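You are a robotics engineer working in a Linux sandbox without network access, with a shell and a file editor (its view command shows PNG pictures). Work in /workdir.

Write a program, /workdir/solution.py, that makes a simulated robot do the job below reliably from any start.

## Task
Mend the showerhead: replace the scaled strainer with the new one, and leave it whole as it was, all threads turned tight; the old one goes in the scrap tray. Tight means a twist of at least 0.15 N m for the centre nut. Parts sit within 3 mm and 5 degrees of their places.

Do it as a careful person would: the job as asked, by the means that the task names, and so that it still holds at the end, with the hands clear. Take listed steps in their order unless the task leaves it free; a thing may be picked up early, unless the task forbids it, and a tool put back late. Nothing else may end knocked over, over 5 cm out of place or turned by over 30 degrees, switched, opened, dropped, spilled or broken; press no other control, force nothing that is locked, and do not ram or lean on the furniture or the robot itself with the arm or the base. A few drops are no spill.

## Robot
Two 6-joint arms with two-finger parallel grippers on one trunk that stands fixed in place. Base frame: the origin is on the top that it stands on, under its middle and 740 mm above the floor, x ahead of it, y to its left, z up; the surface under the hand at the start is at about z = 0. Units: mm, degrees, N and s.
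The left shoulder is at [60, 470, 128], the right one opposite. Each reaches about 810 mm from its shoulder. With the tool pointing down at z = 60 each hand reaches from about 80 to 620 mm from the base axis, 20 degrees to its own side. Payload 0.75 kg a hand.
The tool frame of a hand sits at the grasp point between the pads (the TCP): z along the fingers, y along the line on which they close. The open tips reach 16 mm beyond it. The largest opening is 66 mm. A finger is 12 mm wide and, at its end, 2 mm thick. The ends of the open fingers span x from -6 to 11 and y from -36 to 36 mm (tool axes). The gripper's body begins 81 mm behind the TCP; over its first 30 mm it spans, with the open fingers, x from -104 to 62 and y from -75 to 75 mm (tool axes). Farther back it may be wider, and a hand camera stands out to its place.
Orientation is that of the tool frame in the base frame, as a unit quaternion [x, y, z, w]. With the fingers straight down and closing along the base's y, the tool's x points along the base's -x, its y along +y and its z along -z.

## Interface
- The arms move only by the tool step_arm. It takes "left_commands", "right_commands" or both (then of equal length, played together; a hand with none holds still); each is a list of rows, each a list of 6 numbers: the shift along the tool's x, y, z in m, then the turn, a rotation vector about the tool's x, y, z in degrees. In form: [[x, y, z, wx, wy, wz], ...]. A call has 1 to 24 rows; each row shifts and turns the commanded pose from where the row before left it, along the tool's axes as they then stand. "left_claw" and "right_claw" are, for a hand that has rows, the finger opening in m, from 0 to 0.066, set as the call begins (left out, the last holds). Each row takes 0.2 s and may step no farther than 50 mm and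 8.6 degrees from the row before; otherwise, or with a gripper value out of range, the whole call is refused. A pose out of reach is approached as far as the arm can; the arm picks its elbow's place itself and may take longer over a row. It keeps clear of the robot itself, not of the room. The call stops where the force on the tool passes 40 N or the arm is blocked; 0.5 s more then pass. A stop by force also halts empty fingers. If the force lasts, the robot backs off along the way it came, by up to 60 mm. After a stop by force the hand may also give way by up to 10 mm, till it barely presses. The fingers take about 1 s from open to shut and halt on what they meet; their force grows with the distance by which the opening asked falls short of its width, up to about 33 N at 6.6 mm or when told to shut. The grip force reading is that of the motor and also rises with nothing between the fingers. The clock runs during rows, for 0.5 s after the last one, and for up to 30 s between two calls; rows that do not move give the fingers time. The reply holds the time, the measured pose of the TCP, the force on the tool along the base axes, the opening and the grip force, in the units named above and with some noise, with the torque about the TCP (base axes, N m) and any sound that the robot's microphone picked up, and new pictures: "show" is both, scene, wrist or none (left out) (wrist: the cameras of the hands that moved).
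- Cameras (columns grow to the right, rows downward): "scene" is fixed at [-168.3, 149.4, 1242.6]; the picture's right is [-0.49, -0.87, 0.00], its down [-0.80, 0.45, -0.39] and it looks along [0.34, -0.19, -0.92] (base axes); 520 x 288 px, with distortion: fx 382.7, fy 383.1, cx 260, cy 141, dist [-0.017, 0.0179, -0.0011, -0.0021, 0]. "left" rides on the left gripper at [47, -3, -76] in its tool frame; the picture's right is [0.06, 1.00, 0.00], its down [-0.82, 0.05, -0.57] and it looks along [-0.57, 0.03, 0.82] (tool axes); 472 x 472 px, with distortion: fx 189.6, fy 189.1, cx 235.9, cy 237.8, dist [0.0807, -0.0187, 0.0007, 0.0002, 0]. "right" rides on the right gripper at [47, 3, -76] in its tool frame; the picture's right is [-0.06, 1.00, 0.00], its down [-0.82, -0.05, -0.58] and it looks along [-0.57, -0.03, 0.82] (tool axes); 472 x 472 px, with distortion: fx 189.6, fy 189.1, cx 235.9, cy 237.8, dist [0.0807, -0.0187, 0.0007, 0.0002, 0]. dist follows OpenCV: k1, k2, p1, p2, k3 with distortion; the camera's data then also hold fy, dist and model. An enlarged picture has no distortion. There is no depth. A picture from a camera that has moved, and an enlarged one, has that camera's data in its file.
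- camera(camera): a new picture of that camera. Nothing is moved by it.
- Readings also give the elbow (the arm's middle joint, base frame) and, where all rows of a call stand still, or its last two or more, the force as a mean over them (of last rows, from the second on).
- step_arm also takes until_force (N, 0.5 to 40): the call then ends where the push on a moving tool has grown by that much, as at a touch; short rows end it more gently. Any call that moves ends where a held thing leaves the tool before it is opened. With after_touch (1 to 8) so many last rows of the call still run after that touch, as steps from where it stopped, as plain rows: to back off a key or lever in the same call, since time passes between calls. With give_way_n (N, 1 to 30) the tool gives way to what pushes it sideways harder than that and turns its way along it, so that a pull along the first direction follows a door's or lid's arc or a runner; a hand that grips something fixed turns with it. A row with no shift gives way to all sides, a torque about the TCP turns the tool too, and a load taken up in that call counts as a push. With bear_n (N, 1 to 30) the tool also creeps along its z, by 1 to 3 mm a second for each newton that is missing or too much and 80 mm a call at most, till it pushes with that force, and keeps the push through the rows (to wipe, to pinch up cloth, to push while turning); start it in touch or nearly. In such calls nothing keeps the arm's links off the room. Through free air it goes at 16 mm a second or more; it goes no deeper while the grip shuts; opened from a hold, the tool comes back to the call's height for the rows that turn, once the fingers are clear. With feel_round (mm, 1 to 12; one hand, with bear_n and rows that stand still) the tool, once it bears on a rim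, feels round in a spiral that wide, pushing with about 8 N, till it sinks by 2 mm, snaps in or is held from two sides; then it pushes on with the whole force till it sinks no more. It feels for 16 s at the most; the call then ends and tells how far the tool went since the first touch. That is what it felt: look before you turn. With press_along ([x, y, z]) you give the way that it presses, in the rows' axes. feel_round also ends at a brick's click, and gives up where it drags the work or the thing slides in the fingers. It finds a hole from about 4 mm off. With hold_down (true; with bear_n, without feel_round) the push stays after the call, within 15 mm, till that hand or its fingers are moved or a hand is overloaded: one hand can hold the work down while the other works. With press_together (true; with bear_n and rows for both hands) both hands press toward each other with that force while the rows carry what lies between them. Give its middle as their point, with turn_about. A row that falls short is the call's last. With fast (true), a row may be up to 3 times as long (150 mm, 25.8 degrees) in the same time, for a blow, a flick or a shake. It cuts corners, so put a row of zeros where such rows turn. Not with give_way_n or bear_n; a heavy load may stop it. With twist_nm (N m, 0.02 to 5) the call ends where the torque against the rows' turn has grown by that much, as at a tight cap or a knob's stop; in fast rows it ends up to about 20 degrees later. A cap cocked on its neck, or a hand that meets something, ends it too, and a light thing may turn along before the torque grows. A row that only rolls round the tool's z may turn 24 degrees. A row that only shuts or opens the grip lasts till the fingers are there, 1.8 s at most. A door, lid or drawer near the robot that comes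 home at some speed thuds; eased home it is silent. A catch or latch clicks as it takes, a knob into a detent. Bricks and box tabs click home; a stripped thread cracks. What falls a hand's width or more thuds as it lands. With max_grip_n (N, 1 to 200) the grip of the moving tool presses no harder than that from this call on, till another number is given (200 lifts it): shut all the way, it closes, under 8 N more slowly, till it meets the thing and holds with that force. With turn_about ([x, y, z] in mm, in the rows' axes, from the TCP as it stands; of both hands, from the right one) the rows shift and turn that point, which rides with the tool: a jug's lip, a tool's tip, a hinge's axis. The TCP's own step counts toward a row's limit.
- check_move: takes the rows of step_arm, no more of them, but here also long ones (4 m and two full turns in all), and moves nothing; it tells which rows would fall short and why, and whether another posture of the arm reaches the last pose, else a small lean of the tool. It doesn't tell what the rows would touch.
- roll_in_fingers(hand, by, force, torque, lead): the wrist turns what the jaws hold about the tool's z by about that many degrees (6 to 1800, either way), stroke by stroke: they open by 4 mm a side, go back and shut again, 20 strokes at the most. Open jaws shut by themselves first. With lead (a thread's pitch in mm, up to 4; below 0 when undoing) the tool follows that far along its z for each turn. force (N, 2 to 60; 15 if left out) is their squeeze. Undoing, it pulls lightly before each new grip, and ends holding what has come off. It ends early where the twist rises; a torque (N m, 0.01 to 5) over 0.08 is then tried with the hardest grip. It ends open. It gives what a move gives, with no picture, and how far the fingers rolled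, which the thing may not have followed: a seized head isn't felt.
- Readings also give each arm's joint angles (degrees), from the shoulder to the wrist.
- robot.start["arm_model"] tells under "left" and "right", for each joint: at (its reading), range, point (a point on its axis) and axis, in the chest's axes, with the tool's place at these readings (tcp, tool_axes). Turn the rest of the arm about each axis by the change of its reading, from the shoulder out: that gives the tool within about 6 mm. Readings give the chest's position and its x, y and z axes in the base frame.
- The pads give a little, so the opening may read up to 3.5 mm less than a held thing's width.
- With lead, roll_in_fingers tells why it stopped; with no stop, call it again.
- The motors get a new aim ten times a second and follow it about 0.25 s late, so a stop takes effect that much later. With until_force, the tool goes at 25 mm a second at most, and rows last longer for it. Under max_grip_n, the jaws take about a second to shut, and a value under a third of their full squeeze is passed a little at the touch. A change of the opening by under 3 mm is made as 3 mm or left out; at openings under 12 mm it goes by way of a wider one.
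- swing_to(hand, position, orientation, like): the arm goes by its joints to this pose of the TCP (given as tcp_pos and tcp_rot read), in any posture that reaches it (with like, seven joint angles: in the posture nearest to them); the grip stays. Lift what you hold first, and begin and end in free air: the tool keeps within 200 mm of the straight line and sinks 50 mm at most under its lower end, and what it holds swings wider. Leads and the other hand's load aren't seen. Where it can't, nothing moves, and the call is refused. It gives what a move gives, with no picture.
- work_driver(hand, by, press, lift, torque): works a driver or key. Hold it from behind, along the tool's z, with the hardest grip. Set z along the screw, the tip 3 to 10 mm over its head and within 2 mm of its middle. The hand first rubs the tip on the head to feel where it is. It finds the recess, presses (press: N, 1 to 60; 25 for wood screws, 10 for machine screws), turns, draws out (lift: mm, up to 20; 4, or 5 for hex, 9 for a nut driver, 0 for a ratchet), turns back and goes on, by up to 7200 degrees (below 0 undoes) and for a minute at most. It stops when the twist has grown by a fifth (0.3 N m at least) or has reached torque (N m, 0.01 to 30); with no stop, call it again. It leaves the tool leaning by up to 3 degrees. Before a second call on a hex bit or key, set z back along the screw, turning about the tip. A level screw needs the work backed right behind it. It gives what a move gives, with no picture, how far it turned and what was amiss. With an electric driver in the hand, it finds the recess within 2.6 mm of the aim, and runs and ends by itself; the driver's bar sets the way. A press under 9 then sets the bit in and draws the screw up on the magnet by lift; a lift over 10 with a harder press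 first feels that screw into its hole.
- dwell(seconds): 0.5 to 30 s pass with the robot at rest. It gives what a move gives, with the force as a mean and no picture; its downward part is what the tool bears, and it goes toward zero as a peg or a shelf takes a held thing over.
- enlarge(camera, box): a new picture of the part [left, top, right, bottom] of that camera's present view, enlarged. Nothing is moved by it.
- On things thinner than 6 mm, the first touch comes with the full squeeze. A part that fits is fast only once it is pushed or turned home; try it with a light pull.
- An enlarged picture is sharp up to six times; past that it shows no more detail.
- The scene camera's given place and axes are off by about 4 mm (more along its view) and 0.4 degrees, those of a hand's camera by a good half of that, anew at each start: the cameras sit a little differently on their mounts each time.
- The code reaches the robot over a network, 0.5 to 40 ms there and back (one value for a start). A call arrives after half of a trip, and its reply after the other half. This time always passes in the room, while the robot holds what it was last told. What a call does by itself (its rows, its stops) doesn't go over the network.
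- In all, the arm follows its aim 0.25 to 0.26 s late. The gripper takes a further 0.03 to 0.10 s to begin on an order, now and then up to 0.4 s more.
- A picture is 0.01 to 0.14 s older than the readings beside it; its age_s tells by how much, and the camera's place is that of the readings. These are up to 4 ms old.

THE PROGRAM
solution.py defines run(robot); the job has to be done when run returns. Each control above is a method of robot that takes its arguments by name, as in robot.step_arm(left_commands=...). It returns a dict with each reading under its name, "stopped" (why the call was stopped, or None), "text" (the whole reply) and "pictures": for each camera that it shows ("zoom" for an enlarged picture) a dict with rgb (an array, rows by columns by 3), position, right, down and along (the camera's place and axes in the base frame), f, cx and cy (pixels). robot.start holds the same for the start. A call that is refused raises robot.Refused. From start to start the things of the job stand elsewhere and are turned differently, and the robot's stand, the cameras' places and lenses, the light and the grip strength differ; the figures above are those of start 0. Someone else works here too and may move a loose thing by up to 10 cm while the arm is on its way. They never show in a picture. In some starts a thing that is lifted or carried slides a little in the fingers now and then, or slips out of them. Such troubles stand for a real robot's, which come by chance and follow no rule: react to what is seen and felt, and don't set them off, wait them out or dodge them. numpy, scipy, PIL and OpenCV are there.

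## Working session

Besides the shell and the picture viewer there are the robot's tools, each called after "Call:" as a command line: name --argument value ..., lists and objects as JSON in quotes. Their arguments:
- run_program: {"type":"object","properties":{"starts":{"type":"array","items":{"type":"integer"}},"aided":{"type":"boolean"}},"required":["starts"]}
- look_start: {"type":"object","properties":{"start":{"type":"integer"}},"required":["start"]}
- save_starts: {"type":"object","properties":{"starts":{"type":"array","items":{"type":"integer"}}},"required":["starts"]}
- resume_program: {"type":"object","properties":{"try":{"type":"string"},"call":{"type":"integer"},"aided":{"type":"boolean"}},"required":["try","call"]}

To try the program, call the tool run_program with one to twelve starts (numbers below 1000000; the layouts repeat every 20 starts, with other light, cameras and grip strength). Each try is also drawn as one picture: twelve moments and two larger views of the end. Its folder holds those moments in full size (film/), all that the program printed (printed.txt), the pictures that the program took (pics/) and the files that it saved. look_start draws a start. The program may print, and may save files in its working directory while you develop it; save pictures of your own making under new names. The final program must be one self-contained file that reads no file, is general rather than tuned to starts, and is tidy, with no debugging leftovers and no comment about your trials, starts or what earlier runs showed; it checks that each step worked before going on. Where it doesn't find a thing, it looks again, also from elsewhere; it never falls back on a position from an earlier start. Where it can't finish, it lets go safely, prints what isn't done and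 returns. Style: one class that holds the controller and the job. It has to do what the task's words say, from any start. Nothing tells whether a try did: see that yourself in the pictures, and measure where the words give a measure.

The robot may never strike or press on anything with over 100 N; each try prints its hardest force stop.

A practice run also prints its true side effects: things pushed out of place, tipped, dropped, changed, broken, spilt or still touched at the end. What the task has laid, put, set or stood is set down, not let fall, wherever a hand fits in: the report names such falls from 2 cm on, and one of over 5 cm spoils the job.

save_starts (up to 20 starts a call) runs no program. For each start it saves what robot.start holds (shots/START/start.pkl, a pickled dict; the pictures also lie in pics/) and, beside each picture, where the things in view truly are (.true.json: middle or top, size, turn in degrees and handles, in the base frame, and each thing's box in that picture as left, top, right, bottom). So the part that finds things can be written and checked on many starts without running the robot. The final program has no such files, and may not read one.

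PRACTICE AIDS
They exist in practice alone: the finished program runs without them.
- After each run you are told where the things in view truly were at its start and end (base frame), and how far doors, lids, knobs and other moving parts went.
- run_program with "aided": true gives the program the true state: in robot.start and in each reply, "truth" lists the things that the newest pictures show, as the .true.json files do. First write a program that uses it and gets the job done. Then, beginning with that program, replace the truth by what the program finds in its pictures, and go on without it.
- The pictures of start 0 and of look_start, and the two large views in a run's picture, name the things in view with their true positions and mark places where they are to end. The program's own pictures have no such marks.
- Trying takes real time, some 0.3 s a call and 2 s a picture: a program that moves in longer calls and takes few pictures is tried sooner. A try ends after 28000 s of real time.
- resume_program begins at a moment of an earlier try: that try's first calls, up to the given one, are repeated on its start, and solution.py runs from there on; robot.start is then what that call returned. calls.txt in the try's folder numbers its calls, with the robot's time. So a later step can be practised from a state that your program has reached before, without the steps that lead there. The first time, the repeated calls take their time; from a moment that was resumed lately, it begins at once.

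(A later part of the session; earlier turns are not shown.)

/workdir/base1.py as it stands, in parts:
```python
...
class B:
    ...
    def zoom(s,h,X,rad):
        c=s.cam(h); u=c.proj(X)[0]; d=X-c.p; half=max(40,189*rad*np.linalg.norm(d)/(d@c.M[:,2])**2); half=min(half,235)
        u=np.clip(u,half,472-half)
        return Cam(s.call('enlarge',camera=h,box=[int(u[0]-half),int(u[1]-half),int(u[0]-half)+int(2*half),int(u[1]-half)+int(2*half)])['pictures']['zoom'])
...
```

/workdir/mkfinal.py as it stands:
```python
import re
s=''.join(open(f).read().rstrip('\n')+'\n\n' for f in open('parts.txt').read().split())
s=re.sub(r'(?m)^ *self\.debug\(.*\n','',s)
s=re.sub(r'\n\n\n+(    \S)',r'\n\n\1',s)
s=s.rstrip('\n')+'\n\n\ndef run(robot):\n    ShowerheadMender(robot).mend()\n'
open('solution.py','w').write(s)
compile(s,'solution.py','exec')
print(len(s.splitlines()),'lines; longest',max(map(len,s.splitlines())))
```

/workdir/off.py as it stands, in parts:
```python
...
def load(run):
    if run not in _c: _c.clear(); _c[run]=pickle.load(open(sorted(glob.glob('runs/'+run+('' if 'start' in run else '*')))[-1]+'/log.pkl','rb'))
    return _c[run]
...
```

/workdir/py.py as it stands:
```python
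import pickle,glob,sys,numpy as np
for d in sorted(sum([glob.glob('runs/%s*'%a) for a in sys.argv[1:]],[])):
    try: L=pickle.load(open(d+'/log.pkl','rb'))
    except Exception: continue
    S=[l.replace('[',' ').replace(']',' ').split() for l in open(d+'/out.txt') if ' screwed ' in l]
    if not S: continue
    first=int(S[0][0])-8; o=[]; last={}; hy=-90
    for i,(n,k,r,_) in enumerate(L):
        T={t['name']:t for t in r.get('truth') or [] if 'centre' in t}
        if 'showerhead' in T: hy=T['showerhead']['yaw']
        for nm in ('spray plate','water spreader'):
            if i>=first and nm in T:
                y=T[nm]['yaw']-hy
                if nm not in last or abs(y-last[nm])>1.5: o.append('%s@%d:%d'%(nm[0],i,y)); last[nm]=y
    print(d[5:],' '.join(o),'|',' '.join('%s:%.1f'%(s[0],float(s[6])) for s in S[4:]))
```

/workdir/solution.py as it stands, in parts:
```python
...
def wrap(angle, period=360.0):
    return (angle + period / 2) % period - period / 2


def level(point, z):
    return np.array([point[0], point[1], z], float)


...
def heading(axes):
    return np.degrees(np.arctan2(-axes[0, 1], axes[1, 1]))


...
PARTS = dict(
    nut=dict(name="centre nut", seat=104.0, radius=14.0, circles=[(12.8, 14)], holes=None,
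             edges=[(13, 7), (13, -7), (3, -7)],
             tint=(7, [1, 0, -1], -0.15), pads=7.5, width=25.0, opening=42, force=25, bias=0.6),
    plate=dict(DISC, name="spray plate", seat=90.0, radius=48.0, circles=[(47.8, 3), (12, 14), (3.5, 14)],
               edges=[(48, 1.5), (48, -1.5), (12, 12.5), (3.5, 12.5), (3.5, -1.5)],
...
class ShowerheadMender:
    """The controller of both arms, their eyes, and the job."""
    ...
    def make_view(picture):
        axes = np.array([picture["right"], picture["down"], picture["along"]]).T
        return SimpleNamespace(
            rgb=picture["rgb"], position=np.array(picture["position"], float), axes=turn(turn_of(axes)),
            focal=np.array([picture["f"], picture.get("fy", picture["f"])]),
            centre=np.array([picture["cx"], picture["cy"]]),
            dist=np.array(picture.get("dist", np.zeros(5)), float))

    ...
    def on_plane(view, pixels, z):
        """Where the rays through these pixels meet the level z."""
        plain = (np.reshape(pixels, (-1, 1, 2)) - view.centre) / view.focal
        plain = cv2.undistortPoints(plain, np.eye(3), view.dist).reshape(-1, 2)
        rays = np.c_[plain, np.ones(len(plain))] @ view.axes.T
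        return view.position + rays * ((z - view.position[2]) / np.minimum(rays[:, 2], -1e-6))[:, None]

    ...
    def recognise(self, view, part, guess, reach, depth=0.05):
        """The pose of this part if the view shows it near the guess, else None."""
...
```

Call:
run_program --starts '[148,132,67,45,53]' --aided true

```text
start 148: the program ran to its end; ended at 1238 s after 799 calls; force stops 0; side effects: none; picture: runs/062_start148/film.png
truly, at the start (base frame, mm): new strainer middle [460.0, 299.0, 18.0], turned -125.0 degrees; spray plate middle [365.0, 10.0, 97.0], turned -90.0 degrees; centre nut middle [365.0, 10.0, 112.0], turned -90.0 degrees; scrap tray top [445.0, -190.0, 15.0], turned -90.0 degrees; showerhead middle [365.0, 10.0, 63.0], turned -90.0 degrees; showerhead work board middle [375.0, 10.0, 6.0], turned -90.0 degrees; scrap tray middle [445.0, -190.0, 24.0], turned -90.0 degrees; showerhead leaflet middle [655.0, -93.0, 133.0], turned -90.0 degrees
truly, at the end (base frame, mm): new strainer middle [365.0, 11.0, 70.0], turned -128.0 degrees; water spreader middle [366.0, 11.0, 83.0], turned -89.0 degrees; spray plate middle [366.0, 11.0, 97.0], turned -89.0 degrees; centre nut middle [365.0, 11.0, 112.0], turned -173.0 degrees; scaled strainer middle [442.0, -191.0, 22.0], turned 20.0 degrees; scrap tray top [445.0, -190.0, 15.0], turned -90.0 degrees; scrap tray middle [445.0, -190.0, 24.0], turned -90.0 degrees
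The showerhead is mended.

start 132: the program ran to its end; ended at 1061 s after 718 calls; force stops 0; side effects: none; picture: runs/062_start132/film.png
truly, at the start (base frame, mm): new strainer middle [255.0, 116.0, 18.0], turned 151.0 degrees; spray plate middle [315.0, 10.0, 97.0], turned -90.0 degrees; centre nut middle [315.0, 10.0, 112.0], turned -90.0 degrees; scrap tray top [395.0, -190.0, 15.0], turned -90.0 degrees; showerhead middle [315.0, 10.0, 63.0], turned -90.0 degrees; scrap tray middle [395.0, -190.0, 24.0], turned -90.0 degrees; showerhead work board middle [325.0, 10.0, 6.0], turned -90.0 degrees; showerhead leaflet middle [591.0, 88.0, 133.0], turned -89.0 degrees
truly, at the end (base frame, mm): water spreader middle [315.0, 11.0, 83.0], turned -91.0 degrees; spray plate middle [314.0, 11.0, 97.0], turned -89.0 degrees; centre nut middle [315.0, 11.0, 112.0], turned 100.0 degrees; scaled strainer middle [393.0, -191.0, 22.0], turned 43.0 degrees; scrap tray top [395.0, -190.0, 15.0], turned -90.0 degrees; scrap tray middle [395.0, -190.0, 24.0], turned -90.0 degrees
427 refit spun slip_on travel rise glide follow : stopped in row 5 (left hand): the held thing left the tool; the commanded pose is now the measured one
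The showerhead is mended.

start 67: the program ran to its end; ended at 998 s after 686 calls; force stops 0; side effects: none; picture: runs/062_start67/film.png
truly, at the start (base frame, mm): new strainer middle [344.0, 105.0, 18.0], turned -176.0 degrees; spray plate middle [365.0, 10.0, 97.0], turned -90.0 degrees; centre nut middle [365.0, 10.0, 112.0], turned -90.0 degrees; scrap tray top [445.0, -190.0, 15.0], turned -90.0 degrees; showerhead middle [365.0, 10.0, 63.0], turned -90.0 degrees; scrap tray middle [445.0, -190.0, 24.0], turned -90.0 degrees; showerhead work board middle [375.0, 10.0, 6.0], turned -90.0 degrees; showerhead leaflet middle [641.0, -10.0, 133.0], turned -89.0 degrees
truly, at the end (base frame, mm): new strainer middle [366.0, 9.0, 70.0], turned -166.0 degrees; water spreader middle [365.0, 9.0, 83.0], turned -93.0 degrees; spray plate middle [365.0, 9.0, 97.0], turned -91.0 degrees; centre nut middle [365.0, 10.0, 112.0], turned 169.0 degrees; scaled strainer middle [445.0, -191.0, 22.0], turned 18.0 degrees; scrap tray top [445.0, -190.0, 15.0], turned -90.0 degrees; scrap tray middle [445.0, -190.0, 24.0], turned -90.0 degrees
341 refit fetch take confirm : the new strainer is not where it was
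The showerhead is mended.

start 45: the program ran to its end; ended at 829 s after 569 calls; force stops 0; side effects: none; picture: runs/062_start45/film.png
truly, at the start (base frame, mm): new strainer middle [346.0, 156.0, 18.0], turned -145.0 degrees; spray plate middle [315.0, -90.0, 97.0], turned -90.0 degrees; centre nut middle [315.0, -90.0, 112.0], turned -90.0 degrees; scrap tray top [395.0, -290.0, 15.0], turned -90.0 degrees; showerhead middle [315.0, -90.0, 63.0], turned -90.0 degrees; showerhead work board middle [325.0, -90.0, 6.0], turned -90.0 degrees; scrap tray middle [395.0, -290.0, 24.0], turned -90.0 degrees; showerhead leaflet middle [597.0, -85.0, 133.0], turned -91.0 degrees
truly, at the end (base frame, mm): new strainer middle [315.0, -90.0, 70.0], turned -97.0 degrees; spray plate middle [315.0, -89.0, 97.0], turned -90.0 degrees; centre nut middle [315.0, -90.0, 112.0], turned 160.0 degrees; scaled strainer middle [394.0, -292.0, 22.0], turned -147.0 degrees; scrap tray top [395.0, -290.0, 15.0], turned -90.0 degrees; scrap tray middle [395.0, -290.0, 24.0], turned -90.0 degrees; showerhead middle [315.0, -90.0, 63.0], turned -90.0 degrees; showerhead work board middle [325.0, -90.0, 6.0], turned -90.0 degrees
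The showerhead is mended.

start 53: the program ran to its end; ended at 961 s after 653 calls; force stops 0; side effects: none; picture: runs/062_start53/film.png
truly, at the start (base frame, mm): new strainer middle [440.0, 136.0, 18.0], turned -94.0 degrees; spray plate middle [315.0, 110.0, 97.0], turned -90.0 degrees; centre nut middle [315.0, 110.0, 112.0], turned -90.0 degrees; scrap tray top [395.0, -90.0, 15.0], turned -90.0 degrees; showerhead middle [315.0, 110.0, 63.0], turned -90.0 degrees; scrap tray middle [395.0, -90.0, 24.0], turned -90.0 degrees; showerhead work board middle [325.0, 110.0, 6.0], turned -90.0 degrees; showerhead leaflet middle [594.0, 113.0, 133.0], turned -89.0 degrees
truly, at the end (base frame, mm): new strainer middle [316.0, 110.0, 70.0], turned -18.0 degrees; water spreader middle [316.0, 109.0, 83.0], turned -91.0 degrees; spray plate middle [316.0, 109.0, 97.0], turned -90.0 degrees; centre nut middle [316.0, 109.0, 112.0], turned -175.0 degrees; scaled strainer middle [395.0, -91.0, 22.0], turned -147.0 degrees; scrap tray top [395.0, -90.0, 15.0], turned -90.0 degrees; showerhead middle [316.0, 109.0, 63.0], turned -90.0 degrees; showerhead work board middle [325.0, 109.0, 6.0], turned -90.0 degrees; scrap tray middle [395.0, -90.0, 24.0], turned -90.0 degrees
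The showerhead is mended.
```

```bash
cd /workdir && python3 mkfinal.py && grep -n -i -E "debug|truth|pickle|open\(|start [0-9]|trial|TODO" solution.py; mkdir -p v063 && cp p_*.py solution.py v063/; diff v060/solution.py solution.py
```

```text
1506 lines; longest 120
1439,1440c1439
<             error = 0.0 if part.yaw is None else wrap(part.yaw - heading(part.axes), part.period)
<             if abs(error) < 2.5 or not corrections_left:
---
>             if part.yaw is None or abs(self.misturn(part, part.axes)) < 2.5 or not corrections_left:
1443c1442,1449
<             self.twist(arm, error, pace=2.0)
---
>             # The grip itself may turn the hub.
>             self.check_hold(arm)
>             self.twist(arm, -self.misturn(part, self.pose(arm)[1] @ arm.hold.axes), pace=2.0)
> 
>     @staticmethod
>     def misturn(part, axes):
>         """How far the holes of a disc with these axes are turned from where they were."""
>         return wrap(heading(axes) - part.yaw, part.period)
```

Call:
run_program --starts '[150,151,152,153,154,155,156,157,158,159]'

```text
start 150: the program ran to its end; ended at 874 s after 582 calls; force stops 0; side effects: none; picture: runs/063_start150/film.png
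truly, at the start (base frame, mm): new strainer middle [413.0, 215.0, 18.0], turned 99.0 degrees; spray plate middle [315.0, 60.0, 97.0], turned -90.0 degrees; centre nut middle [315.0, 60.0, 112.0], turned -90.0 degrees; scrap tray top [395.0, -140.0, 15.0], turned -90.0 degrees; showerhead middle [315.0, 60.0, 63.0], turned -90.0 degrees; scrap tray middle [395.0, -140.0, 24.0], turned -90.0 degrees; showerhead work board middle [325.0, 60.0, 6.0], turned -90.0 degrees; showerhead leaflet middle [587.0, 42.0, 133.0], turned -90.0 degrees
truly, at the end (base frame, mm): new strainer middle [315.0, 60.0, 70.0], turned 92.0 degrees; water spreader middle [315.0, 60.0, 83.0], turned -89.0 degrees; spray plate middle [314.0, 60.0, 97.0], turned -91.0 degrees; centre nut middle [315.0, 60.0, 112.0], turned -179.0 degrees; scaled strainer middle [391.0, -143.0, 22.0], turned 30.0 degrees; scrap tray top [395.0, -140.0, 15.0], turned -90.0 degrees; scrap tray middle [395.0, -140.0, 24.0], turned -90.0 degrees; showerhead middle [315.0, 60.0, 63.0], turned -90.0 degrees
Trouble: the spray plate is not where it was.
The centre nut takes a twist of 0.31 N m.
The showerhead is mended.

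start 151: the program ran to its end; ended at 873 s after 590 calls; force stops 0; side effects: none; picture: runs/063_start151/film.png
truly, at the start (base frame, mm): new strainer middle [422.0, 123.0, 18.0], turned 82.0 degrees; spray plate middle [315.0, 10.0, 97.0], turned -90.0 degrees; centre nut middle [315.0, 10.0, 112.0], turned -90.0 degrees; scrap tray top [395.0, -190.0, 15.0], turned -90.0 degrees; showerhead middle [315.0, 10.0, 63.0], turned -90.0 degrees; scrap tray middle [395.0, -190.0, 24.0], turned -90.0 degrees; showerhead work board middle [325.0, 10.0, 6.0], turned -90.0 degrees; showerhead leaflet middle [598.0, -29.0, 133.0], turned -89.0 degrees
truly, at the end (base frame, mm): new strainer middle [315.0, 11.0, 70.0], turned 80.0 degrees; water spreader middle [315.0, 11.0, 83.0], turned -88.0 degrees; spray plate middle [315.0, 11.0, 97.0], turned -90.0 degrees; centre nut middle [315.0, 10.0, 112.0], turned 90.0 degrees; scaled strainer middle [391.0, -189.0, 22.0], turned 46.0 degrees; scrap tray top [395.0, -190.0, 15.0], turned -90.0 degrees; scrap tray middle [395.0, -190.0, 24.0], turned -90.0 degrees
The centre nut takes a twist of 0.28 N m.
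The showerhead is mended.

start 152: the program ran to its end; ended at 914 s after 607 calls; force stops 0; side effects: none; picture: runs/063_start152/film.png
truly, at the start (base frame, mm): new strainer middle [255.0, 116.0, 18.0], turned 151.0 degrees; spray plate middle [315.0, 10.0, 97.0], turned -90.0 degrees; centre nut middle [315.0, 10.0, 112.0], turned -90.0 degrees; scrap tray top [395.0, -190.0, 15.0], turned -90.0 degrees; showerhead middle [315.0, 10.0, 63.0], turned -90.0 degrees; scrap tray middle [395.0, -190.0, 24.0], turned -90.0 degrees; showerhead work board middle [325.0, 10.0, 6.0], turned -90.0 degrees; showerhead leaflet middle [591.0, 88.0, 133.0], turned -89.0 degrees
truly, at the end (base frame, mm): new strainer middle [315.0, 11.0, 70.0], turned -165.0 degrees; water spreader middle [315.0, 11.0, 83.0], turned -90.0 degrees; spray plate middle [315.0, 11.0, 97.0], turned -90.0 degrees; centre nut middle [315.0, 10.0, 112.0], turned 14.0 degrees; scaled strainer middle [394.0, -192.0, 22.0], turned 45.0 degrees; scrap tray top [395.0, -190.0, 15.0], turned -90.0 degrees; scrap tray middle [395.0, -190.0, 24.0], turned -90.0 degrees
The centre nut takes a twist of 0.27 N m.
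The showerhead is mended.

start 153: the program ran to its end; ended at 927 s after 611 calls; force stops 0; side effects: none; picture: runs/063_start153/film.png
truly, at the start (base frame, mm): new strainer middle [440.0, 136.0, 18.0], turned -94.0 degrees; spray plate middle [315.0, 110.0, 97.0], turned -90.0 degrees; centre nut middle [315.0, 110.0, 112.0], turned -90.0 degrees; scrap tray top [395.0, -90.0, 15.0], turned -90.0 degrees; showerhead middle [315.0, 110.0, 63.0], turned -90.0 degrees; scrap tray middle [395.0, -90.0, 24.0], turned -90.0 degrees; showerhead work board middle [325.0, 110.0, 6.0], turned -90.0 degrees; showerhead leaflet middle [594.0, 113.0, 133.0], turned -89.0 degrees
truly, at the end (base frame, mm): new strainer middle [316.0, 109.0, 70.0], turned -18.0 degrees; water spreader middle [315.0, 111.0, 83.0], turned -91.0 degrees; spray plate middle [316.0, 111.0, 97.0], turned -90.0 degrees; centre nut middle [315.0, 110.0, 112.0], turned -176.0 degrees; scaled strainer middle [394.0, -92.0, 22.0], turned -146.0 degrees; scrap tray top [395.0, -90.0, 15.0], turned -90.0 degrees; showerhead middle [315.0, 110.0, 63.0], turned -90.0 degrees; showerhead work board middle [325.0, 110.0, 6.0], turned -90.0 degrees; scrap tray middle [395.0, -90.0, 24.0], turned -90.0 degrees
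The centre nut takes a twist of 0.28 N m.
The showerhead is mended.

start 154: the program ran to its end; ended at 868 s after 581 calls; force stops 0; side effects: none; picture: runs/063_start154/film.png
truly, at the start (base frame, mm): new strainer middle [492.0, 150.0, 18.0], turned -160.0 degrees; spray plate middle [365.0, 110.0, 97.0], turned -90.0 degrees; centre nut middle [365.0, 110.0, 112.0], turned -90.0 degrees; scrap tray top [445.0, -90.0, 15.0], turned -90.0 degrees; showerhead middle [365.0, 110.0, 63.0], turned -90.0 degrees; scrap tray middle [445.0, -90.0, 24.0], turned -90.0 degrees; showerhead work board middle [375.0, 110.0, 6.0], turned -90.0 degrees; showerhead leaflet middle [647.0, 122.0, 133.0], turned -91.0 degrees
truly, at the end (base frame, mm): new strainer middle [364.0, 110.0, 70.0], turned -85.0 degrees; water spreader middle [365.0, 111.0, 83.0], turned -90.0 degrees; spray plate middle [365.0, 110.0, 97.0], turned -90.0 degrees; centre nut middle [365.0, 110.0, 112.0], turned 142.0 degrees; scaled strainer middle [443.0, -90.0, 22.0], turned 172.0 degrees; scrap tray top [445.0, -90.0, 15.0], turned -90.0 degrees; showerhead middle [365.0, 110.0, 63.0], turned -90.0 degrees; showerhead work board middle [375.0, 110.0, 6.0], turned -90.0 degrees
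The centre nut takes a twist of 0.31 N m.
The showerhead is mended.

start 155: the program ran to its end; ended at 1171 s after 778 calls; force stops 0; side effects: none; picture: runs/063_start155/film.png
truly, at the start (base frame, mm): new strainer middle [398.0, 227.0, 18.0], turned -11.0 degrees; spray plate middle [365.0, -40.0, 97.0], turned -90.0 degrees; centre nut middle [365.0, -40.0, 112.0], turned -90.0 degrees; scrap tray top [445.0, -240.0, 15.0], turned -90.0 degrees; showerhead middle [365.0, -40.0, 63.0], turned -90.0 degrees; showerhead work board middle [375.0, -40.0, 6.0], turned -90.0 degrees; scrap tray middle [445.0, -240.0, 24.0], turned -90.0 degrees; showerhead leaflet middle [647.0, 19.0, 133.0], turned -91.0 degrees
truly, at the end (base frame, mm): water spreader middle [365.0, -40.0, 83.0], turned -91.0 degrees; spray plate middle [365.0, -40.0, 97.0], turned -152.0 degrees; centre nut middle [365.0, -40.0, 112.0], turned 160.0 degrees; scaled strainer middle [442.0, -238.0, 22.0], turned -142.0 degrees; scrap tray top [445.0, -240.0, 15.0], turned -90.0 degrees; scrap tray middle [445.0, -240.0, 24.0], turned -90.0 degrees
Trouble: stopped in row 6 (right hand): the held thing left the tool; the commanded pose is now the measured one.
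The centre nut takes a twist of 0.20 N m.
The centre nut takes a twist of 0.29 N m.
The showerhead is mended.

start 156: the program ran to its end; ended at 931 s after 616 calls; force stops 0; side effects: none; picture: runs/063_start156/film.png
truly, at the start (base frame, mm): new strainer middle [383.0, 141.0, 18.0], turned 106.0 degrees; spray plate middle [365.0, -90.0, 97.0], turned -90.0 degrees; centre nut middle [365.0, -90.0, 112.0], turned -90.0 degrees; scrap tray top [445.0, -290.0, 15.0], turned -90.0 degrees; showerhead middle [365.0, -90.0, 63.0], turned -90.0 degrees; showerhead work board middle [375.0, -90.0, 6.0], turned -90.0 degrees; scrap tray middle [445.0, -290.0, 24.0], turned -90.0 degrees; showerhead leaflet middle [644.0, -128.0, 133.0], turned -88.0 degrees
truly, at the end (base frame, mm): new strainer middle [364.0, -90.0, 70.0], turned 23.0 degrees; water spreader middle [364.0, -90.0, 83.0], turned -91.0 degrees; spray plate middle [365.0, -90.0, 97.0], turned -91.0 degrees; centre nut middle [365.0, -90.0, 112.0], turned 65.0 degrees; scaled strainer middle [443.0, -290.0, 22.0], turned -116.0 degrees; scrap tray top [445.0, -290.0, 15.0], turned -90.0 degrees; scrap tray middle [445.0, -290.0, 24.0], turned -90.0 degrees; showerhead middle [365.0, -90.0, 63.0], turned -90.0 degrees; showerhead work board middle [375.0, -90.0, 6.0], turned -90.0 degrees
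Trouble: stopped in row 12 (right hand): the held thing left the tool; the commanded pose is now the measured one.
The centre nut takes a twist of 0.27 N m.
The showerhead is mended.

start 157: the program ran to its end; ended at 862 s after 604 calls; force stops 0; side effects: none; picture: runs/063_start157/film.png
truly, at the start (base frame, mm): new strainer middle [308.0, 227.0, 18.0], turned -94.0 degrees; spray plate middle [365.0, 110.0, 97.0], turned -90.0 degrees; centre nut middle [365.0, 110.0, 112.0], turned -90.0 degrees; scrap tray top [445.0, -90.0, 15.0], turned -90.0 degrees; scrap tray middle [445.0, -90.0, 24.0], turned -90.0 degrees; showerhead middle [365.0, 110.0, 63.0], turned -90.0 degrees; showerhead work board middle [375.0, 110.0, 6.0], turned -90.0 degrees; showerhead leaflet middle [650.0, 104.0, 133.0], turned -89.0 degrees
truly, at the end (base frame, mm): new strainer middle [365.0, 110.0, 70.0], turned -125.0 degrees; water spreader middle [365.0, 109.0, 83.0], turned -90.0 degrees; spray plate middle [366.0, 110.0, 97.0], turned -91.0 degrees; centre nut middle [365.0, 110.0, 112.0], turned 41.0 degrees; scaled strainer middle [445.0, -90.0, 22.0], turned 173.0 degrees; scrap tray top [445.0, -90.0, 15.0], turned -90.0 degrees; showerhead middle [365.0, 110.0, 63.0], turned -90.0 degrees; showerhead work board middle [375.0, 110.0, 6.0], turned -90.0 degrees
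Trouble: the new strainer is not where it was.
The centre nut takes a twist of 0.31 N m.
The showerhead is mended.

start 158: the program ran to its end; ended at 1020 s after 668 calls; force stops 0; side effects: none; picture: runs/063_start158/film.png
truly, at the start (base frame, mm): new strainer middle [417.0, 332.0, 18.0], turned 38.0 degrees; spray plate middle [265.0, 60.0, 97.0], turned -90.0 degrees; centre nut middle [265.0, 60.0, 112.0], turned -90.0 degrees; scrap tray top [345.0, -140.0, 15.0], turned -90.0 degrees; scrap tray middle [345.0, -140.0, 24.0], turned -90.0 degrees; showerhead middle [265.0, 60.0, 63.0], turned -90.0 degrees; showerhead work board middle [275.0, 60.0, 6.0], turned -90.0 degrees; showerhead leaflet middle [549.0, 77.0, 133.0], turned -89.0 degrees
truly, at the end (base frame, mm): water spreader middle [264.0, 60.0, 83.0], turned -90.0 degrees; spray plate middle [265.0, 60.0, 97.0], turned -97.0 degrees; centre nut middle [265.0, 59.0, 112.0], turned 88.0 degrees; scaled strainer middle [345.0, -141.0, 22.0], turned -28.0 degrees; scrap tray top [345.0, -140.0, 15.0], turned -90.0 degrees; scrap tray middle [345.0, -140.0, 24.0], turned -90.0 degrees; showerhead middle [265.0, 59.0, 63.0], turned -90.0 degrees; showerhead work board middle [275.0, 60.0, 6.0], turned -90.0 degrees
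The centre nut takes a twist of 0.28 N m.
The showerhead is mended.

start 159: the program ran to its end; ended at 825 s after 566 calls; force stops 0; side effects: none; picture: runs/063_start159/film.png
truly, at the start (base frame, mm): new strainer middle [378.0, 190.0, 18.0], turned 93.0 degrees; spray plate middle [365.0, -40.0, 97.0], turned -90.0 degrees; centre nut middle [365.0, -40.0, 112.0], turned -90.0 degrees; scrap tray top [445.0, -240.0, 15.0], turned -90.0 degrees; showerhead middle [365.0, -40.0, 63.0], turned -90.0 degrees; showerhead work board middle [375.0, -40.0, 6.0], turned -90.0 degrees; scrap tray middle [445.0, -240.0, 24.0], turned -90.0 degrees; showerhead leaflet middle [645.0, -40.0, 133.0], turned -90.0 degrees
truly, at the end (base frame, mm): new strainer middle [364.0, -40.0, 70.0], turned -123.0 degrees; spray plate middle [365.0, -41.0, 97.0], turned -91.0 degrees; centre nut middle [365.0, -41.0, 112.0], turned 159.0 degrees; scaled strainer middle [445.0, -241.0, 22.0], turned -143.0 degrees; scrap tray top [445.0, -240.0, 15.0], turned -90.0 degrees; scrap tray middle [445.0, -240.0, 24.0], turned -90.0 degrees
The centre nut takes a twist of 0.27 N m.
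The showerhead is mended.
```

```bash
cd /workdir; python3 - <<'E'
import glob,cv2,numpy as np,os,json,importlib.util
from types import SimpleNamespace
sp=importlib.util.spec_from_file_location('s','solution.py'); S=importlib.util.module_from_spec(sp); sp.loader.exec_module(S)
b=S.ShowerheadMender.__new__(S.ShowerheadMender)
b.parts=[SimpleNamespace(**z,place=None,axes=np.eye(3),yaw=None,spot=None,fitted=True) for z in S.PARTS.values()]
b.nut,b.plate,b.spreader,b.old,b.new=b.parts
F=sorted(glob.glob('runs/063_start158/pics/*zoom.png'))
o=[]
for f in F:
    n=int(os.path.basename(f)[:3])
    if n<70 or 290<n<470: continue
    j=json.load(open(f[:-4]+'.json')); j['rgb']=cv2.imread(f)[...,::-1].copy()
    try:
        v=b.make_view(j)
        c=b.on_plane(v,np.array([[v.rgb.shape[1]/2,v.rgb.shape[0]/2]]),100)[0]
        if np.hypot(c[0]-265,c[1]-60)>40: continue
        s=b.recognise(v,b.plate,S.level(c,90),20,8)
    except Exception as e: print(n,repr(e)); continue
    if s: o.append('%d:%.1f'%(n,S.wrap(S.heading(s.axes),60)))
print(' '.join(o))
E
python3 py.py 049 050 059 062 | cut -c1-200
```

```text
72:-2.3 93:-2.7 95:-2.7 96:-2.7 113:-2.9 126:-2.9 142:-2.9 158:-2.9 171:-2.7 187:-2.6 205:-2.7 220:-2.7 236:-2.8 250:-2.5 269:-2.5 270:-2.5 537:-2.5 538:-2.5 541:-2.5 561:-2.6 578:-2.4 595:-2.4 615:-2.4 628:-2.3 629:-2.6 641:-2.5 652:-9.1 670:-9.1 700:-9.3
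049_start105 s@526:0 w@526:-1 | 581:105.5 598:104.2 617:103.7 644:103.0 695:103.2
049_start110 s@440:1 w@440:1 s@458:-1 | 492:106.2 503:105.3 514:104.5 542:103.6 553:103.5
049_start111 s@458:1 w@458:1 s@557:-1 | 514:103.5 525:105.1 537:103.7 566:100.9
049_start112 s@441:1 w@441:2 | 494:106.2 507:105.3 518:104.6 546:102.3
049_start113 s@471:1 w@471:0 | 533:104.9 544:104.4 558:103.5 587:102.6
049_start53 s@449:0 w@449:1 s@536:5 | 502:105.5 513:103.5 525:103.3 553:102.6
049_start64 s@451:0 w@451:-2 | 510:105.4 521:105.5 534:104.6 562:102.0 573:103.6
049_start65 s@448:0 w@448:0 | 502:105.8 513:103.6 525:102.8 552:103.2 601:103.8
050_start113 s@498:0 w@498:0 | 565:104.8 580:105.2 595:104.0 625:103.4
050_start114 s@432:0 w@432:1 | 485:105.2 496:104.3 507:104.4 537:102.2
050_start115 s@445:0 w@445:-1 | 507:103.8 518:103.5 530:104.0 559:101.3
050_start116 s@437:0 w@437:0 w@557:-2 | 490:105.4 502:105.2 513:104.2 540:103.0
050_start117 s@482:0 w@482:1 | 544:105.9 557:104.8 570:104.6 598:103.3 612:104.0
050_start118 s@454:0 w@454:0 | 514:105.9 525:104.8 536:104.4 565:103.2
050_start119 s@452:-1 w@452:180 | 507:105.5 519:105.0 531:104.4 559:102.7
050_start56 s@441:0 w@441:0 s@542:4 | 493:106.0 504:105.2 515:103.6 543:102.6 554:103.9
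059_start127 s@524:233 w@524:3 s@588:231 | 588:100.6 605:101.4 616:99.1 650:97.0
059_start48 s@442:1 w@442:2 | 496:105.9 507:102.2 518:102.8 546:100.8
059_start61 s@493:128 w@493:2 | 559:105.0 579:105.2 592:102.7 628:100.2
059_start67 s@516:186 w@516:7 s@562:174 | 594:103.1 605:103.8 619:101.7 646:98.9
062_start132 s@531:1 w@531:0 | 584:105.1 595:103.6 615:103.7 647:103.1 690:103.5
062_start148 s@596:1 w@596:0 | 694:100.5 706:101.0 727:97.6 755:98.0
062_start45 s@439:0 w@439:0 | 491:104.2 502:104.0 513:103.4 541:101.6
062_start53 s@469:0 w@469:-1 | 523:105.9 534:105.2 547:104.0 562:103.8 622:102.4
062_start67 s@481:0 w@481:-2 | 570:103.6 591:104.0 602:104.0 634:99.2 647:99.9
```

Call:
run_program --starts '[160,161,162,163,164,165,166,167,168,169]'

```text
start 160: the program ran to its end; ended at 874 s after 603 calls; force stops 0; side effects: none; picture: runs/064_start160/film.png
truly, at the start (base frame, mm): new strainer middle [292.0, 85.0, 18.0], turned 152.0 degrees; spray plate middle [265.0, -40.0, 97.0], turned -90.0 degrees; centre nut middle [265.0, -40.0, 112.0], turned -90.0 degrees; scrap tray top [345.0, -240.0, 15.0], turned -90.0 degrees; showerhead middle [265.0, -40.0, 63.0], turned -90.0 degrees; showerhead leaflet middle [539.0, -29.0, 133.0], turned -90.0 degrees; showerhead work board middle [275.0, -40.0, 6.0], turned -90.0 degrees; scrap tray middle [345.0, -240.0, 24.0], turned -90.0 degrees
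truly, at the end (base frame, mm): new strainer middle [264.0, -40.0, 70.0], turned 116.0 degrees; spray plate middle [265.0, -41.0, 97.0], turned -91.0 degrees; centre nut middle [265.0, -40.0, 112.0], turned 169.0 degrees; scaled strainer middle [343.0, -241.0, 22.0], turned -131.0 degrees; scrap tray top [345.0, -240.0, 15.0], turned -90.0 degrees; scrap tray middle [345.0, -240.0, 24.0], turned -90.0 degrees; showerhead middle [265.0, -40.0, 63.0], turned -90.0 degrees
Trouble: the new strainer is not where it was.
The centre nut takes a twist of 0.27 N m.
The showerhead is mended.

start 161: the program ran to its end; ended at 1091 s after 692 calls; force stops 0; side effects: none; picture: runs/064_start161/film.png
truly, at the start (base frame, mm): new strainer middle [344.0, 207.0, 18.0], turned -54.0 degrees; spray plate middle [315.0, 10.0, 97.0], turned -90.0 degrees; centre nut middle [315.0, 10.0, 112.0], turned -90.0 degrees; scrap tray top [395.0, -190.0, 15.0], turned -90.0 degrees; scrap tray middle [395.0, -190.0, 24.0], turned -90.0 degrees; showerhead middle [315.0, 10.0, 63.0], turned -90.0 degrees; showerhead work board middle [325.0, 10.0, 6.0], turned -90.0 degrees; showerhead leaflet middle [599.0, -3.0, 133.0], turned -89.0 degrees
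truly, at the end (base frame, mm): new strainer middle [314.0, 10.0, 70.0], turned -64.0 degrees; water spreader middle [316.0, 9.0, 83.0], turned -90.0 degrees; spray plate middle [315.0, 9.0, 97.0], turned -92.0 degrees; centre nut middle [315.0, 10.0, 112.0], turned -178.0 degrees; scaled strainer middle [393.0, -193.0, 22.0], turned 25.0 degrees; scrap tray top [395.0, -190.0, 15.0], turned -90.0 degrees; scrap tray middle [395.0, -190.0, 24.0], turned -90.0 degrees
The centre nut takes a twist of 0.26 N m.
The showerhead is mended.

start 162: the program ran to its end; ended at 856 s after 582 calls; force stops 0; side effects: none; picture: runs/064_start162/film.png
truly, at the start (base frame, mm): new strainer middle [344.0, 132.0, 18.0], turned -56.0 degrees; spray plate middle [265.0, -40.0, 97.0], turned -90.0 degrees; centre nut middle [265.0, -40.0, 112.0], turned -90.0 degrees; scrap tray top [345.0, -240.0, 15.0], turned -90.0 degrees; scrap tray middle [345.0, -240.0, 24.0], turned -90.0 degrees; showerhead middle [265.0, -40.0, 63.0], turned -90.0 degrees; showerhead leaflet middle [547.0, 11.0, 133.0], turned -92.0 degrees; showerhead work board middle [275.0, -40.0, 6.0], turned -90.0 degrees
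truly, at the end (base frame, mm): new strainer middle [265.0, -40.0, 70.0], turned 67.0 degrees; spray plate middle [265.0, -39.0, 97.0], turned -91.0 degrees; centre nut middle [265.0, -40.0, 112.0], turned 172.0 degrees; scaled strainer middle [343.0, -241.0, 22.0], turned -130.0 degrees; scrap tray top [345.0, -240.0, 15.0], turned -90.0 degrees; scrap tray middle [345.0, -240.0, 24.0], turned -90.0 degrees; showerhead middle [265.0, -40.0, 63.0], turned -90.0 degrees
The centre nut takes a twist of 0.29 N m.
The showerhead is mended.

start 163: the program ran to its end; ended at 822 s after 566 calls; force stops 0; side effects: none; picture: runs/064_start163/film.png
truly, at the start (base frame, mm): new strainer middle [321.0, 81.0, 18.0], turned 136.0 degrees; spray plate middle [315.0, -40.0, 97.0], turned -90.0 degrees; centre nut middle [315.0, -40.0, 112.0], turned -90.0 degrees; scrap tray top [395.0, -240.0, 15.0], turned -90.0 degrees; scrap tray middle [395.0, -240.0, 24.0], turned -90.0 degrees; showerhead middle [315.0, -40.0, 63.0], turned -90.0 degrees; showerhead work board middle [325.0, -40.0, 6.0], turned -90.0 degrees; showerhead leaflet middle [600.0, -71.0, 133.0], turned -91.0 degrees
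truly, at the end (base frame, mm): new strainer middle [314.0, -40.0, 70.0], turned -24.0 degrees; spray plate middle [315.0, -40.0, 97.0], turned -91.0 degrees; centre nut middle [315.0, -40.0, 112.0], turned 165.0 degrees; scaled strainer middle [393.0, -241.0, 22.0], turned -145.0 degrees; scrap tray top [395.0, -240.0, 15.0], turned -90.0 degrees; scrap tray middle [395.0, -240.0, 24.0], turned -90.0 degrees
Trouble: the new strainer is not where it was.
The centre nut takes a twist of 0.28 N m.
The showerhead is mended.

start 164: the program ran to its end; ended at 911 s after 619 calls; force stops 0; side effects: none; picture: runs/064_start164/film.png
truly, at the start (base frame, mm): new strainer middle [485.0, -4.0, 18.0], turned -71.0 degrees; spray plate middle [365.0, -40.0, 97.0], turned -90.0 degrees; centre nut middle [365.0, -40.0, 112.0], turned -90.0 degrees; scrap tray top [445.0, -240.0, 15.0], turned -90.0 degrees; showerhead middle [365.0, -40.0, 63.0], turned -90.0 degrees; showerhead work board middle [375.0, -40.0, 6.0], turned -90.0 degrees; scrap tray middle [445.0, -240.0, 24.0], turned -90.0 degrees; showerhead leaflet middle [647.0, -69.0, 133.0], turned -89.0 degrees
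truly, at the end (base frame, mm): new strainer middle [365.0, -40.0, 70.0], turned -128.0 degrees; spray plate middle [365.0, -40.0, 97.0], turned -91.0 degrees; centre nut middle [365.0, -40.0, 112.0], turned -97.0 degrees; scaled strainer middle [443.0, -240.0, 22.0], turned -114.0 degrees; scrap tray top [445.0, -240.0, 15.0], turned -90.0 degrees; scrap tray middle [445.0, -240.0, 24.0], turned -90.0 degrees
Trouble: the centre nut is not where it was.
The centre nut takes a twist of 0.29 N m.
The showerhead is mended.

start 165: the program ran to its end; ended at 829 s after 557 calls; force stops 0; side effects: none; picture: runs/064_start165/film.png
truly, at the start (base frame, mm): new strainer middle [346.0, 156.0, 18.0], turned -145.0 degrees; spray plate middle [315.0, -90.0, 97.0], turned -90.0 degrees; centre nut middle [315.0, -90.0, 112.0], turned -90.0 degrees; scrap tray top [395.0, -290.0, 15.0], turned -90.0 degrees; scrap tray middle [395.0, -290.0, 24.0], turned -90.0 degrees; showerhead middle [315.0, -90.0, 63.0], turned -90.0 degrees; showerhead work board middle [325.0, -90.0, 6.0], turned -90.0 degrees; showerhead leaflet middle [597.0, -85.0, 133.0], turned -91.0 degrees
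truly, at the end (base frame, mm): new strainer middle [316.0, -89.0, 70.0], turned 144.0 degrees; spray plate middle [315.0, -89.0, 97.0], turned -91.0 degrees; centre nut middle [315.0, -89.0, 112.0], turned 177.0 degrees; scaled strainer middle [394.0, -290.0, 22.0], turned -117.0 degrees; scrap tray top [395.0, -289.0, 15.0], turned -90.0 degrees; scrap tray middle [395.0, -289.0, 24.0], turned -90.0 degrees; showerhead middle [315.0, -89.0, 63.0], turned -90.0 degrees; showerhead work board middle [325.0, -90.0, 6.0], turned -90.0 degrees
The centre nut takes a twist of 0.27 N m.
The showerhead is mended.

start 166: the program ran to its end; ended at 865 s after 576 calls; force stops 0; side effects: none; picture: runs/064_start166/film.png
truly, at the start (base frame, mm): new strainer middle [384.0, 199.0, 18.0], turned -81.0 degrees; spray plate middle [265.0, -40.0, 97.0], turned -90.0 degrees; centre nut middle [265.0, -40.0, 112.0], turned -90.0 degrees; scrap tray top [345.0, -240.0, 15.0], turned -90.0 degrees; scrap tray middle [345.0, -240.0, 24.0], turned -90.0 degrees; showerhead middle [265.0, -40.0, 63.0], turned -90.0 degrees; showerhead work board middle [275.0, -40.0, 6.0], turned -90.0 degrees; showerhead leaflet middle [540.0, -56.0, 133.0], turned -89.0 degrees
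truly, at the end (base frame, mm): new strainer middle [264.0, -42.0, 70.0], turned 63.0 degrees; spray plate middle [265.0, -41.0, 97.0], turned -91.0 degrees; centre nut middle [264.0, -41.0, 112.0], turned 169.0 degrees; scaled strainer middle [343.0, -239.0, 22.0], turned -130.0 degrees; scrap tray top [345.0, -240.0, 15.0], turned -90.0 degrees; scrap tray middle [345.0, -240.0, 24.0], turned -90.0 degrees
The centre nut takes a twist of 0.27 N m.
The showerhead is mended.

start 167: the program ran to its end; ended at 1011 s after 691 calls; force stops 0; side effects: none; picture: runs/064_start167/film.png
truly, at the start (base frame, mm): new strainer middle [344.0, 105.0, 18.0], turned -176.0 degrees; spray plate middle [365.0, 10.0, 97.0], turned -90.0 degrees; centre nut middle [365.0, 10.0, 112.0], turned -90.0 degrees; scrap tray top [445.0, -190.0, 15.0], turned -90.0 degrees; showerhead middle [365.0, 10.0, 63.0], turned -90.0 degrees; scrap tray middle [445.0, -190.0, 24.0], turned -90.0 degrees; showerhead work board middle [375.0, 10.0, 6.0], turned -90.0 degrees; showerhead leaflet middle [641.0, -10.0, 133.0], turned -89.0 degrees
truly, at the end (base frame, mm): new strainer middle [365.0, 10.0, 70.0], turned 45.0 degrees; water spreader middle [365.0, 10.0, 83.0], turned -88.0 degrees; spray plate middle [365.0, 10.0, 97.0], turned -89.0 degrees; centre nut middle [365.0, 10.0, 112.0], turned -127.0 degrees; scaled strainer middle [446.0, -191.0, 22.0], turned 19.0 degrees; scrap tray top [445.0, -190.0, 15.0], turned -90.0 degrees; scrap tray middle [445.0, -190.0, 24.0], turned -90.0 degrees
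The centre nut takes a twist of -0.02 N m.
The centre nut takes a twist of 0.28 N m.
The showerhead is mended.

start 168: the program ran to its end; ended at 1203 s after 775 calls; force stops 0; side effects: none; picture: runs/064_start168/film.png
truly, at the start (base frame, mm): new strainer middle [460.0, 299.0, 18.0], turned -125.0 degrees; spray plate middle [365.0, 10.0, 97.0], turned -90.0 degrees; centre nut middle [365.0, 10.0, 112.0], turned -90.0 degrees; scrap tray top [445.0, -190.0, 15.0], turned -90.0 degrees; showerhead middle [365.0, 10.0, 63.0], turned -90.0 degrees; showerhead work board middle [375.0, 10.0, 6.0], turned -90.0 degrees; scrap tray middle [445.0, -190.0, 24.0], turned -90.0 degrees; showerhead leaflet middle [655.0, -93.0, 133.0], turned -90.0 degrees
truly, at the end (base frame, mm): new strainer middle [365.0, 10.0, 70.0], turned -129.0 degrees; water spreader middle [365.0, 10.0, 83.0], turned -90.0 degrees; spray plate middle [365.0, 10.0, 97.0], turned -91.0 degrees; centre nut middle [365.0, 10.0, 112.0], turned 180.0 degrees; scaled strainer middle [441.0, -191.0, 22.0], turned 18.0 degrees; scrap tray top [445.0, -190.0, 15.0], turned -90.0 degrees; scrap tray middle [445.0, -190.0, 24.0], turned -90.0 degrees
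The centre nut takes a twist of 0.29 N m.
The showerhead is mended.

start 169: the program ran to its end; ended at 566 s after 355 calls; force stops 0; side effects: none; picture: runs/064_start169/film.png
truly, at the start (base frame, mm): new strainer middle [293.0, 343.0, 18.0], turned -33.0 degrees; spray plate middle [215.0, 60.0, 97.0], turned -90.0 degrees; centre nut middle [215.0, 60.0, 112.0], turned -90.0 degrees; scrap tray top [295.0, -140.0, 15.0], turned -90.0 degrees; showerhead middle [215.0, 60.0, 63.0], turned -90.0 degrees; showerhead work board middle [225.0, 60.0, 6.0], turned -90.0 degrees; scrap tray middle [295.0, -140.0, 24.0], turned -90.0 degrees; showerhead leaflet middle [503.0, 139.0, 133.0], turned -91.0 degrees
truly, at the end (base frame, mm): new strainer middle [293.0, 343.0, 18.0], turned -33.0 degrees; water spreader middle [240.0, 296.0, 18.0], turned -67.0 degrees; spray plate middle [150.0, 232.0, 18.0], turned -91.0 degrees; centre nut middle [222.0, 190.0, 20.0], turned -127.0 degrees; scaled strainer middle [117.0, 58.0, 18.0], turned -46.0 degrees; scrap tray top [295.0, -140.0, 15.0], turned -90.0 degrees; scrap tray middle [295.0, -140.0, 24.0], turned -90.0 degrees; showerhead leaflet middle [503.0, 139.0, 133.0], turned -91.0 degrees; showerhead middle [215.0, 60.0, 63.0], turned -90.0 degrees
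Trouble: the scaled strainer is not where it was.
Trouble: the scrap tray is out of reach.
Trouble: the scrap tray is out of reach.
Trouble: the scrap tray is out of reach.
Trouble: the scrap tray is out of reach.
Trouble: the scrap tray is out of reach.
Not done: lay the scaled strainer in the tray; fit the new strainer; refit the water spreader; refit the spray plate; screw the centre nut on tight; check the scrap tray.
```

View /workdir/runs/064_start169/film.png

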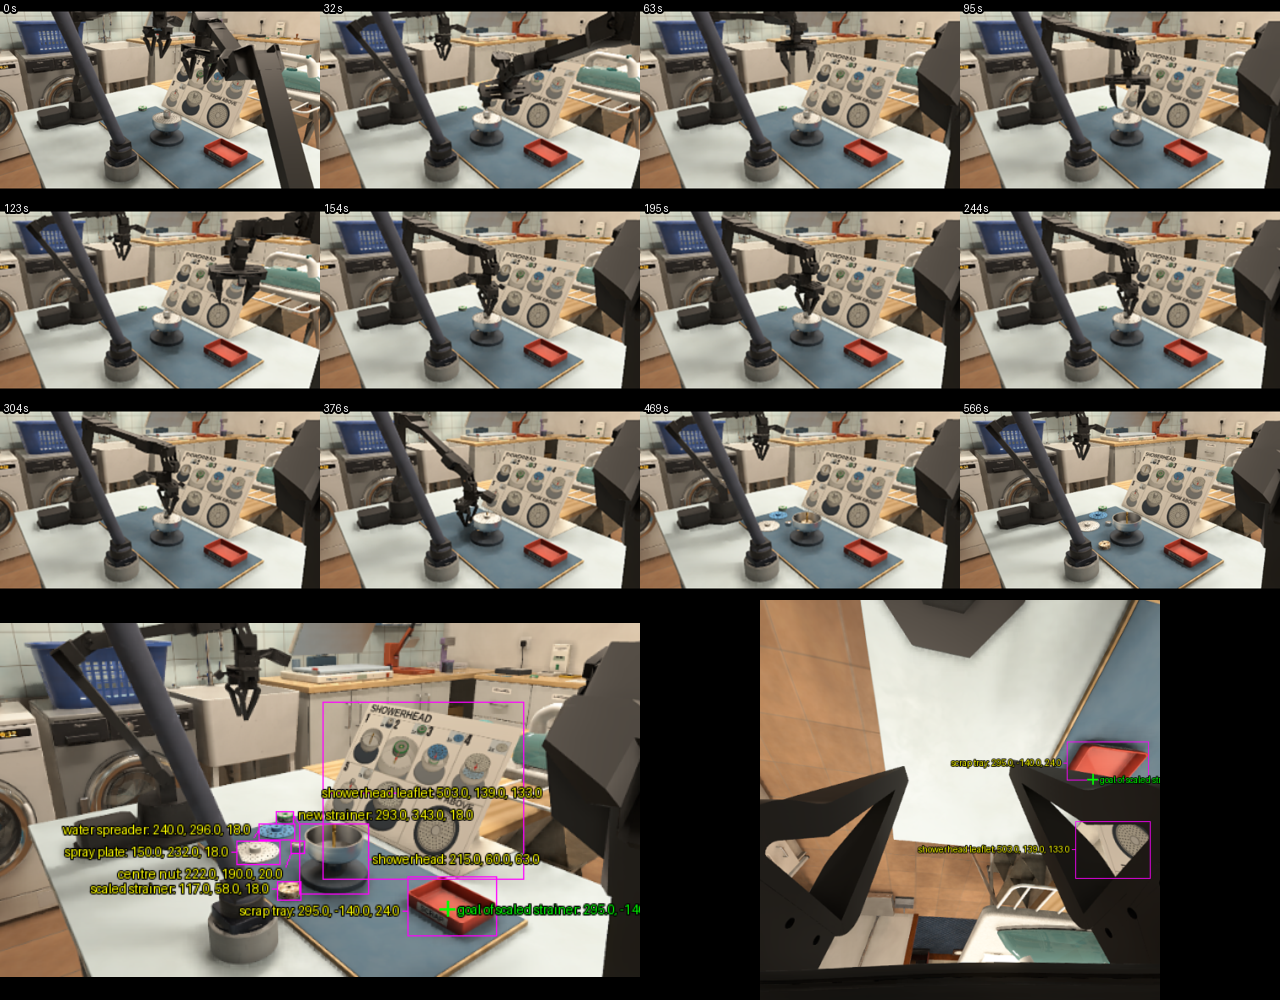

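```bash
cd /workdir; python3 - <<'E'
import glob,cv2,numpy as np,os
F=sorted(glob.glob('runs/064_start169/pics/*.png'))
sel=F[-40:]
ims=[]
for f in sel:
    im=cv2.resize(cv2.imread(f),(200,200),interpolation=cv2.INTER_AREA); cv2.putText(im,os.path.basename(f)[:5],(2,14),0,0.55,(0,255,255),1); ims.append(im)
cv2.imwrite('m169.png',np.vstack([np.hstack(ims[i:i+8]) for i in range(0,len(ims),8)]))
E
ls -d runs/*start{9,29,49,109,129}/log.pkl 2>/dev/null
```

```text
runs/020_start9/log.pkl
runs/024_start9/log.pkl
runs/025_start29/log.pkl
runs/028_start29/log.pkl
runs/042_start49/log.pkl
```

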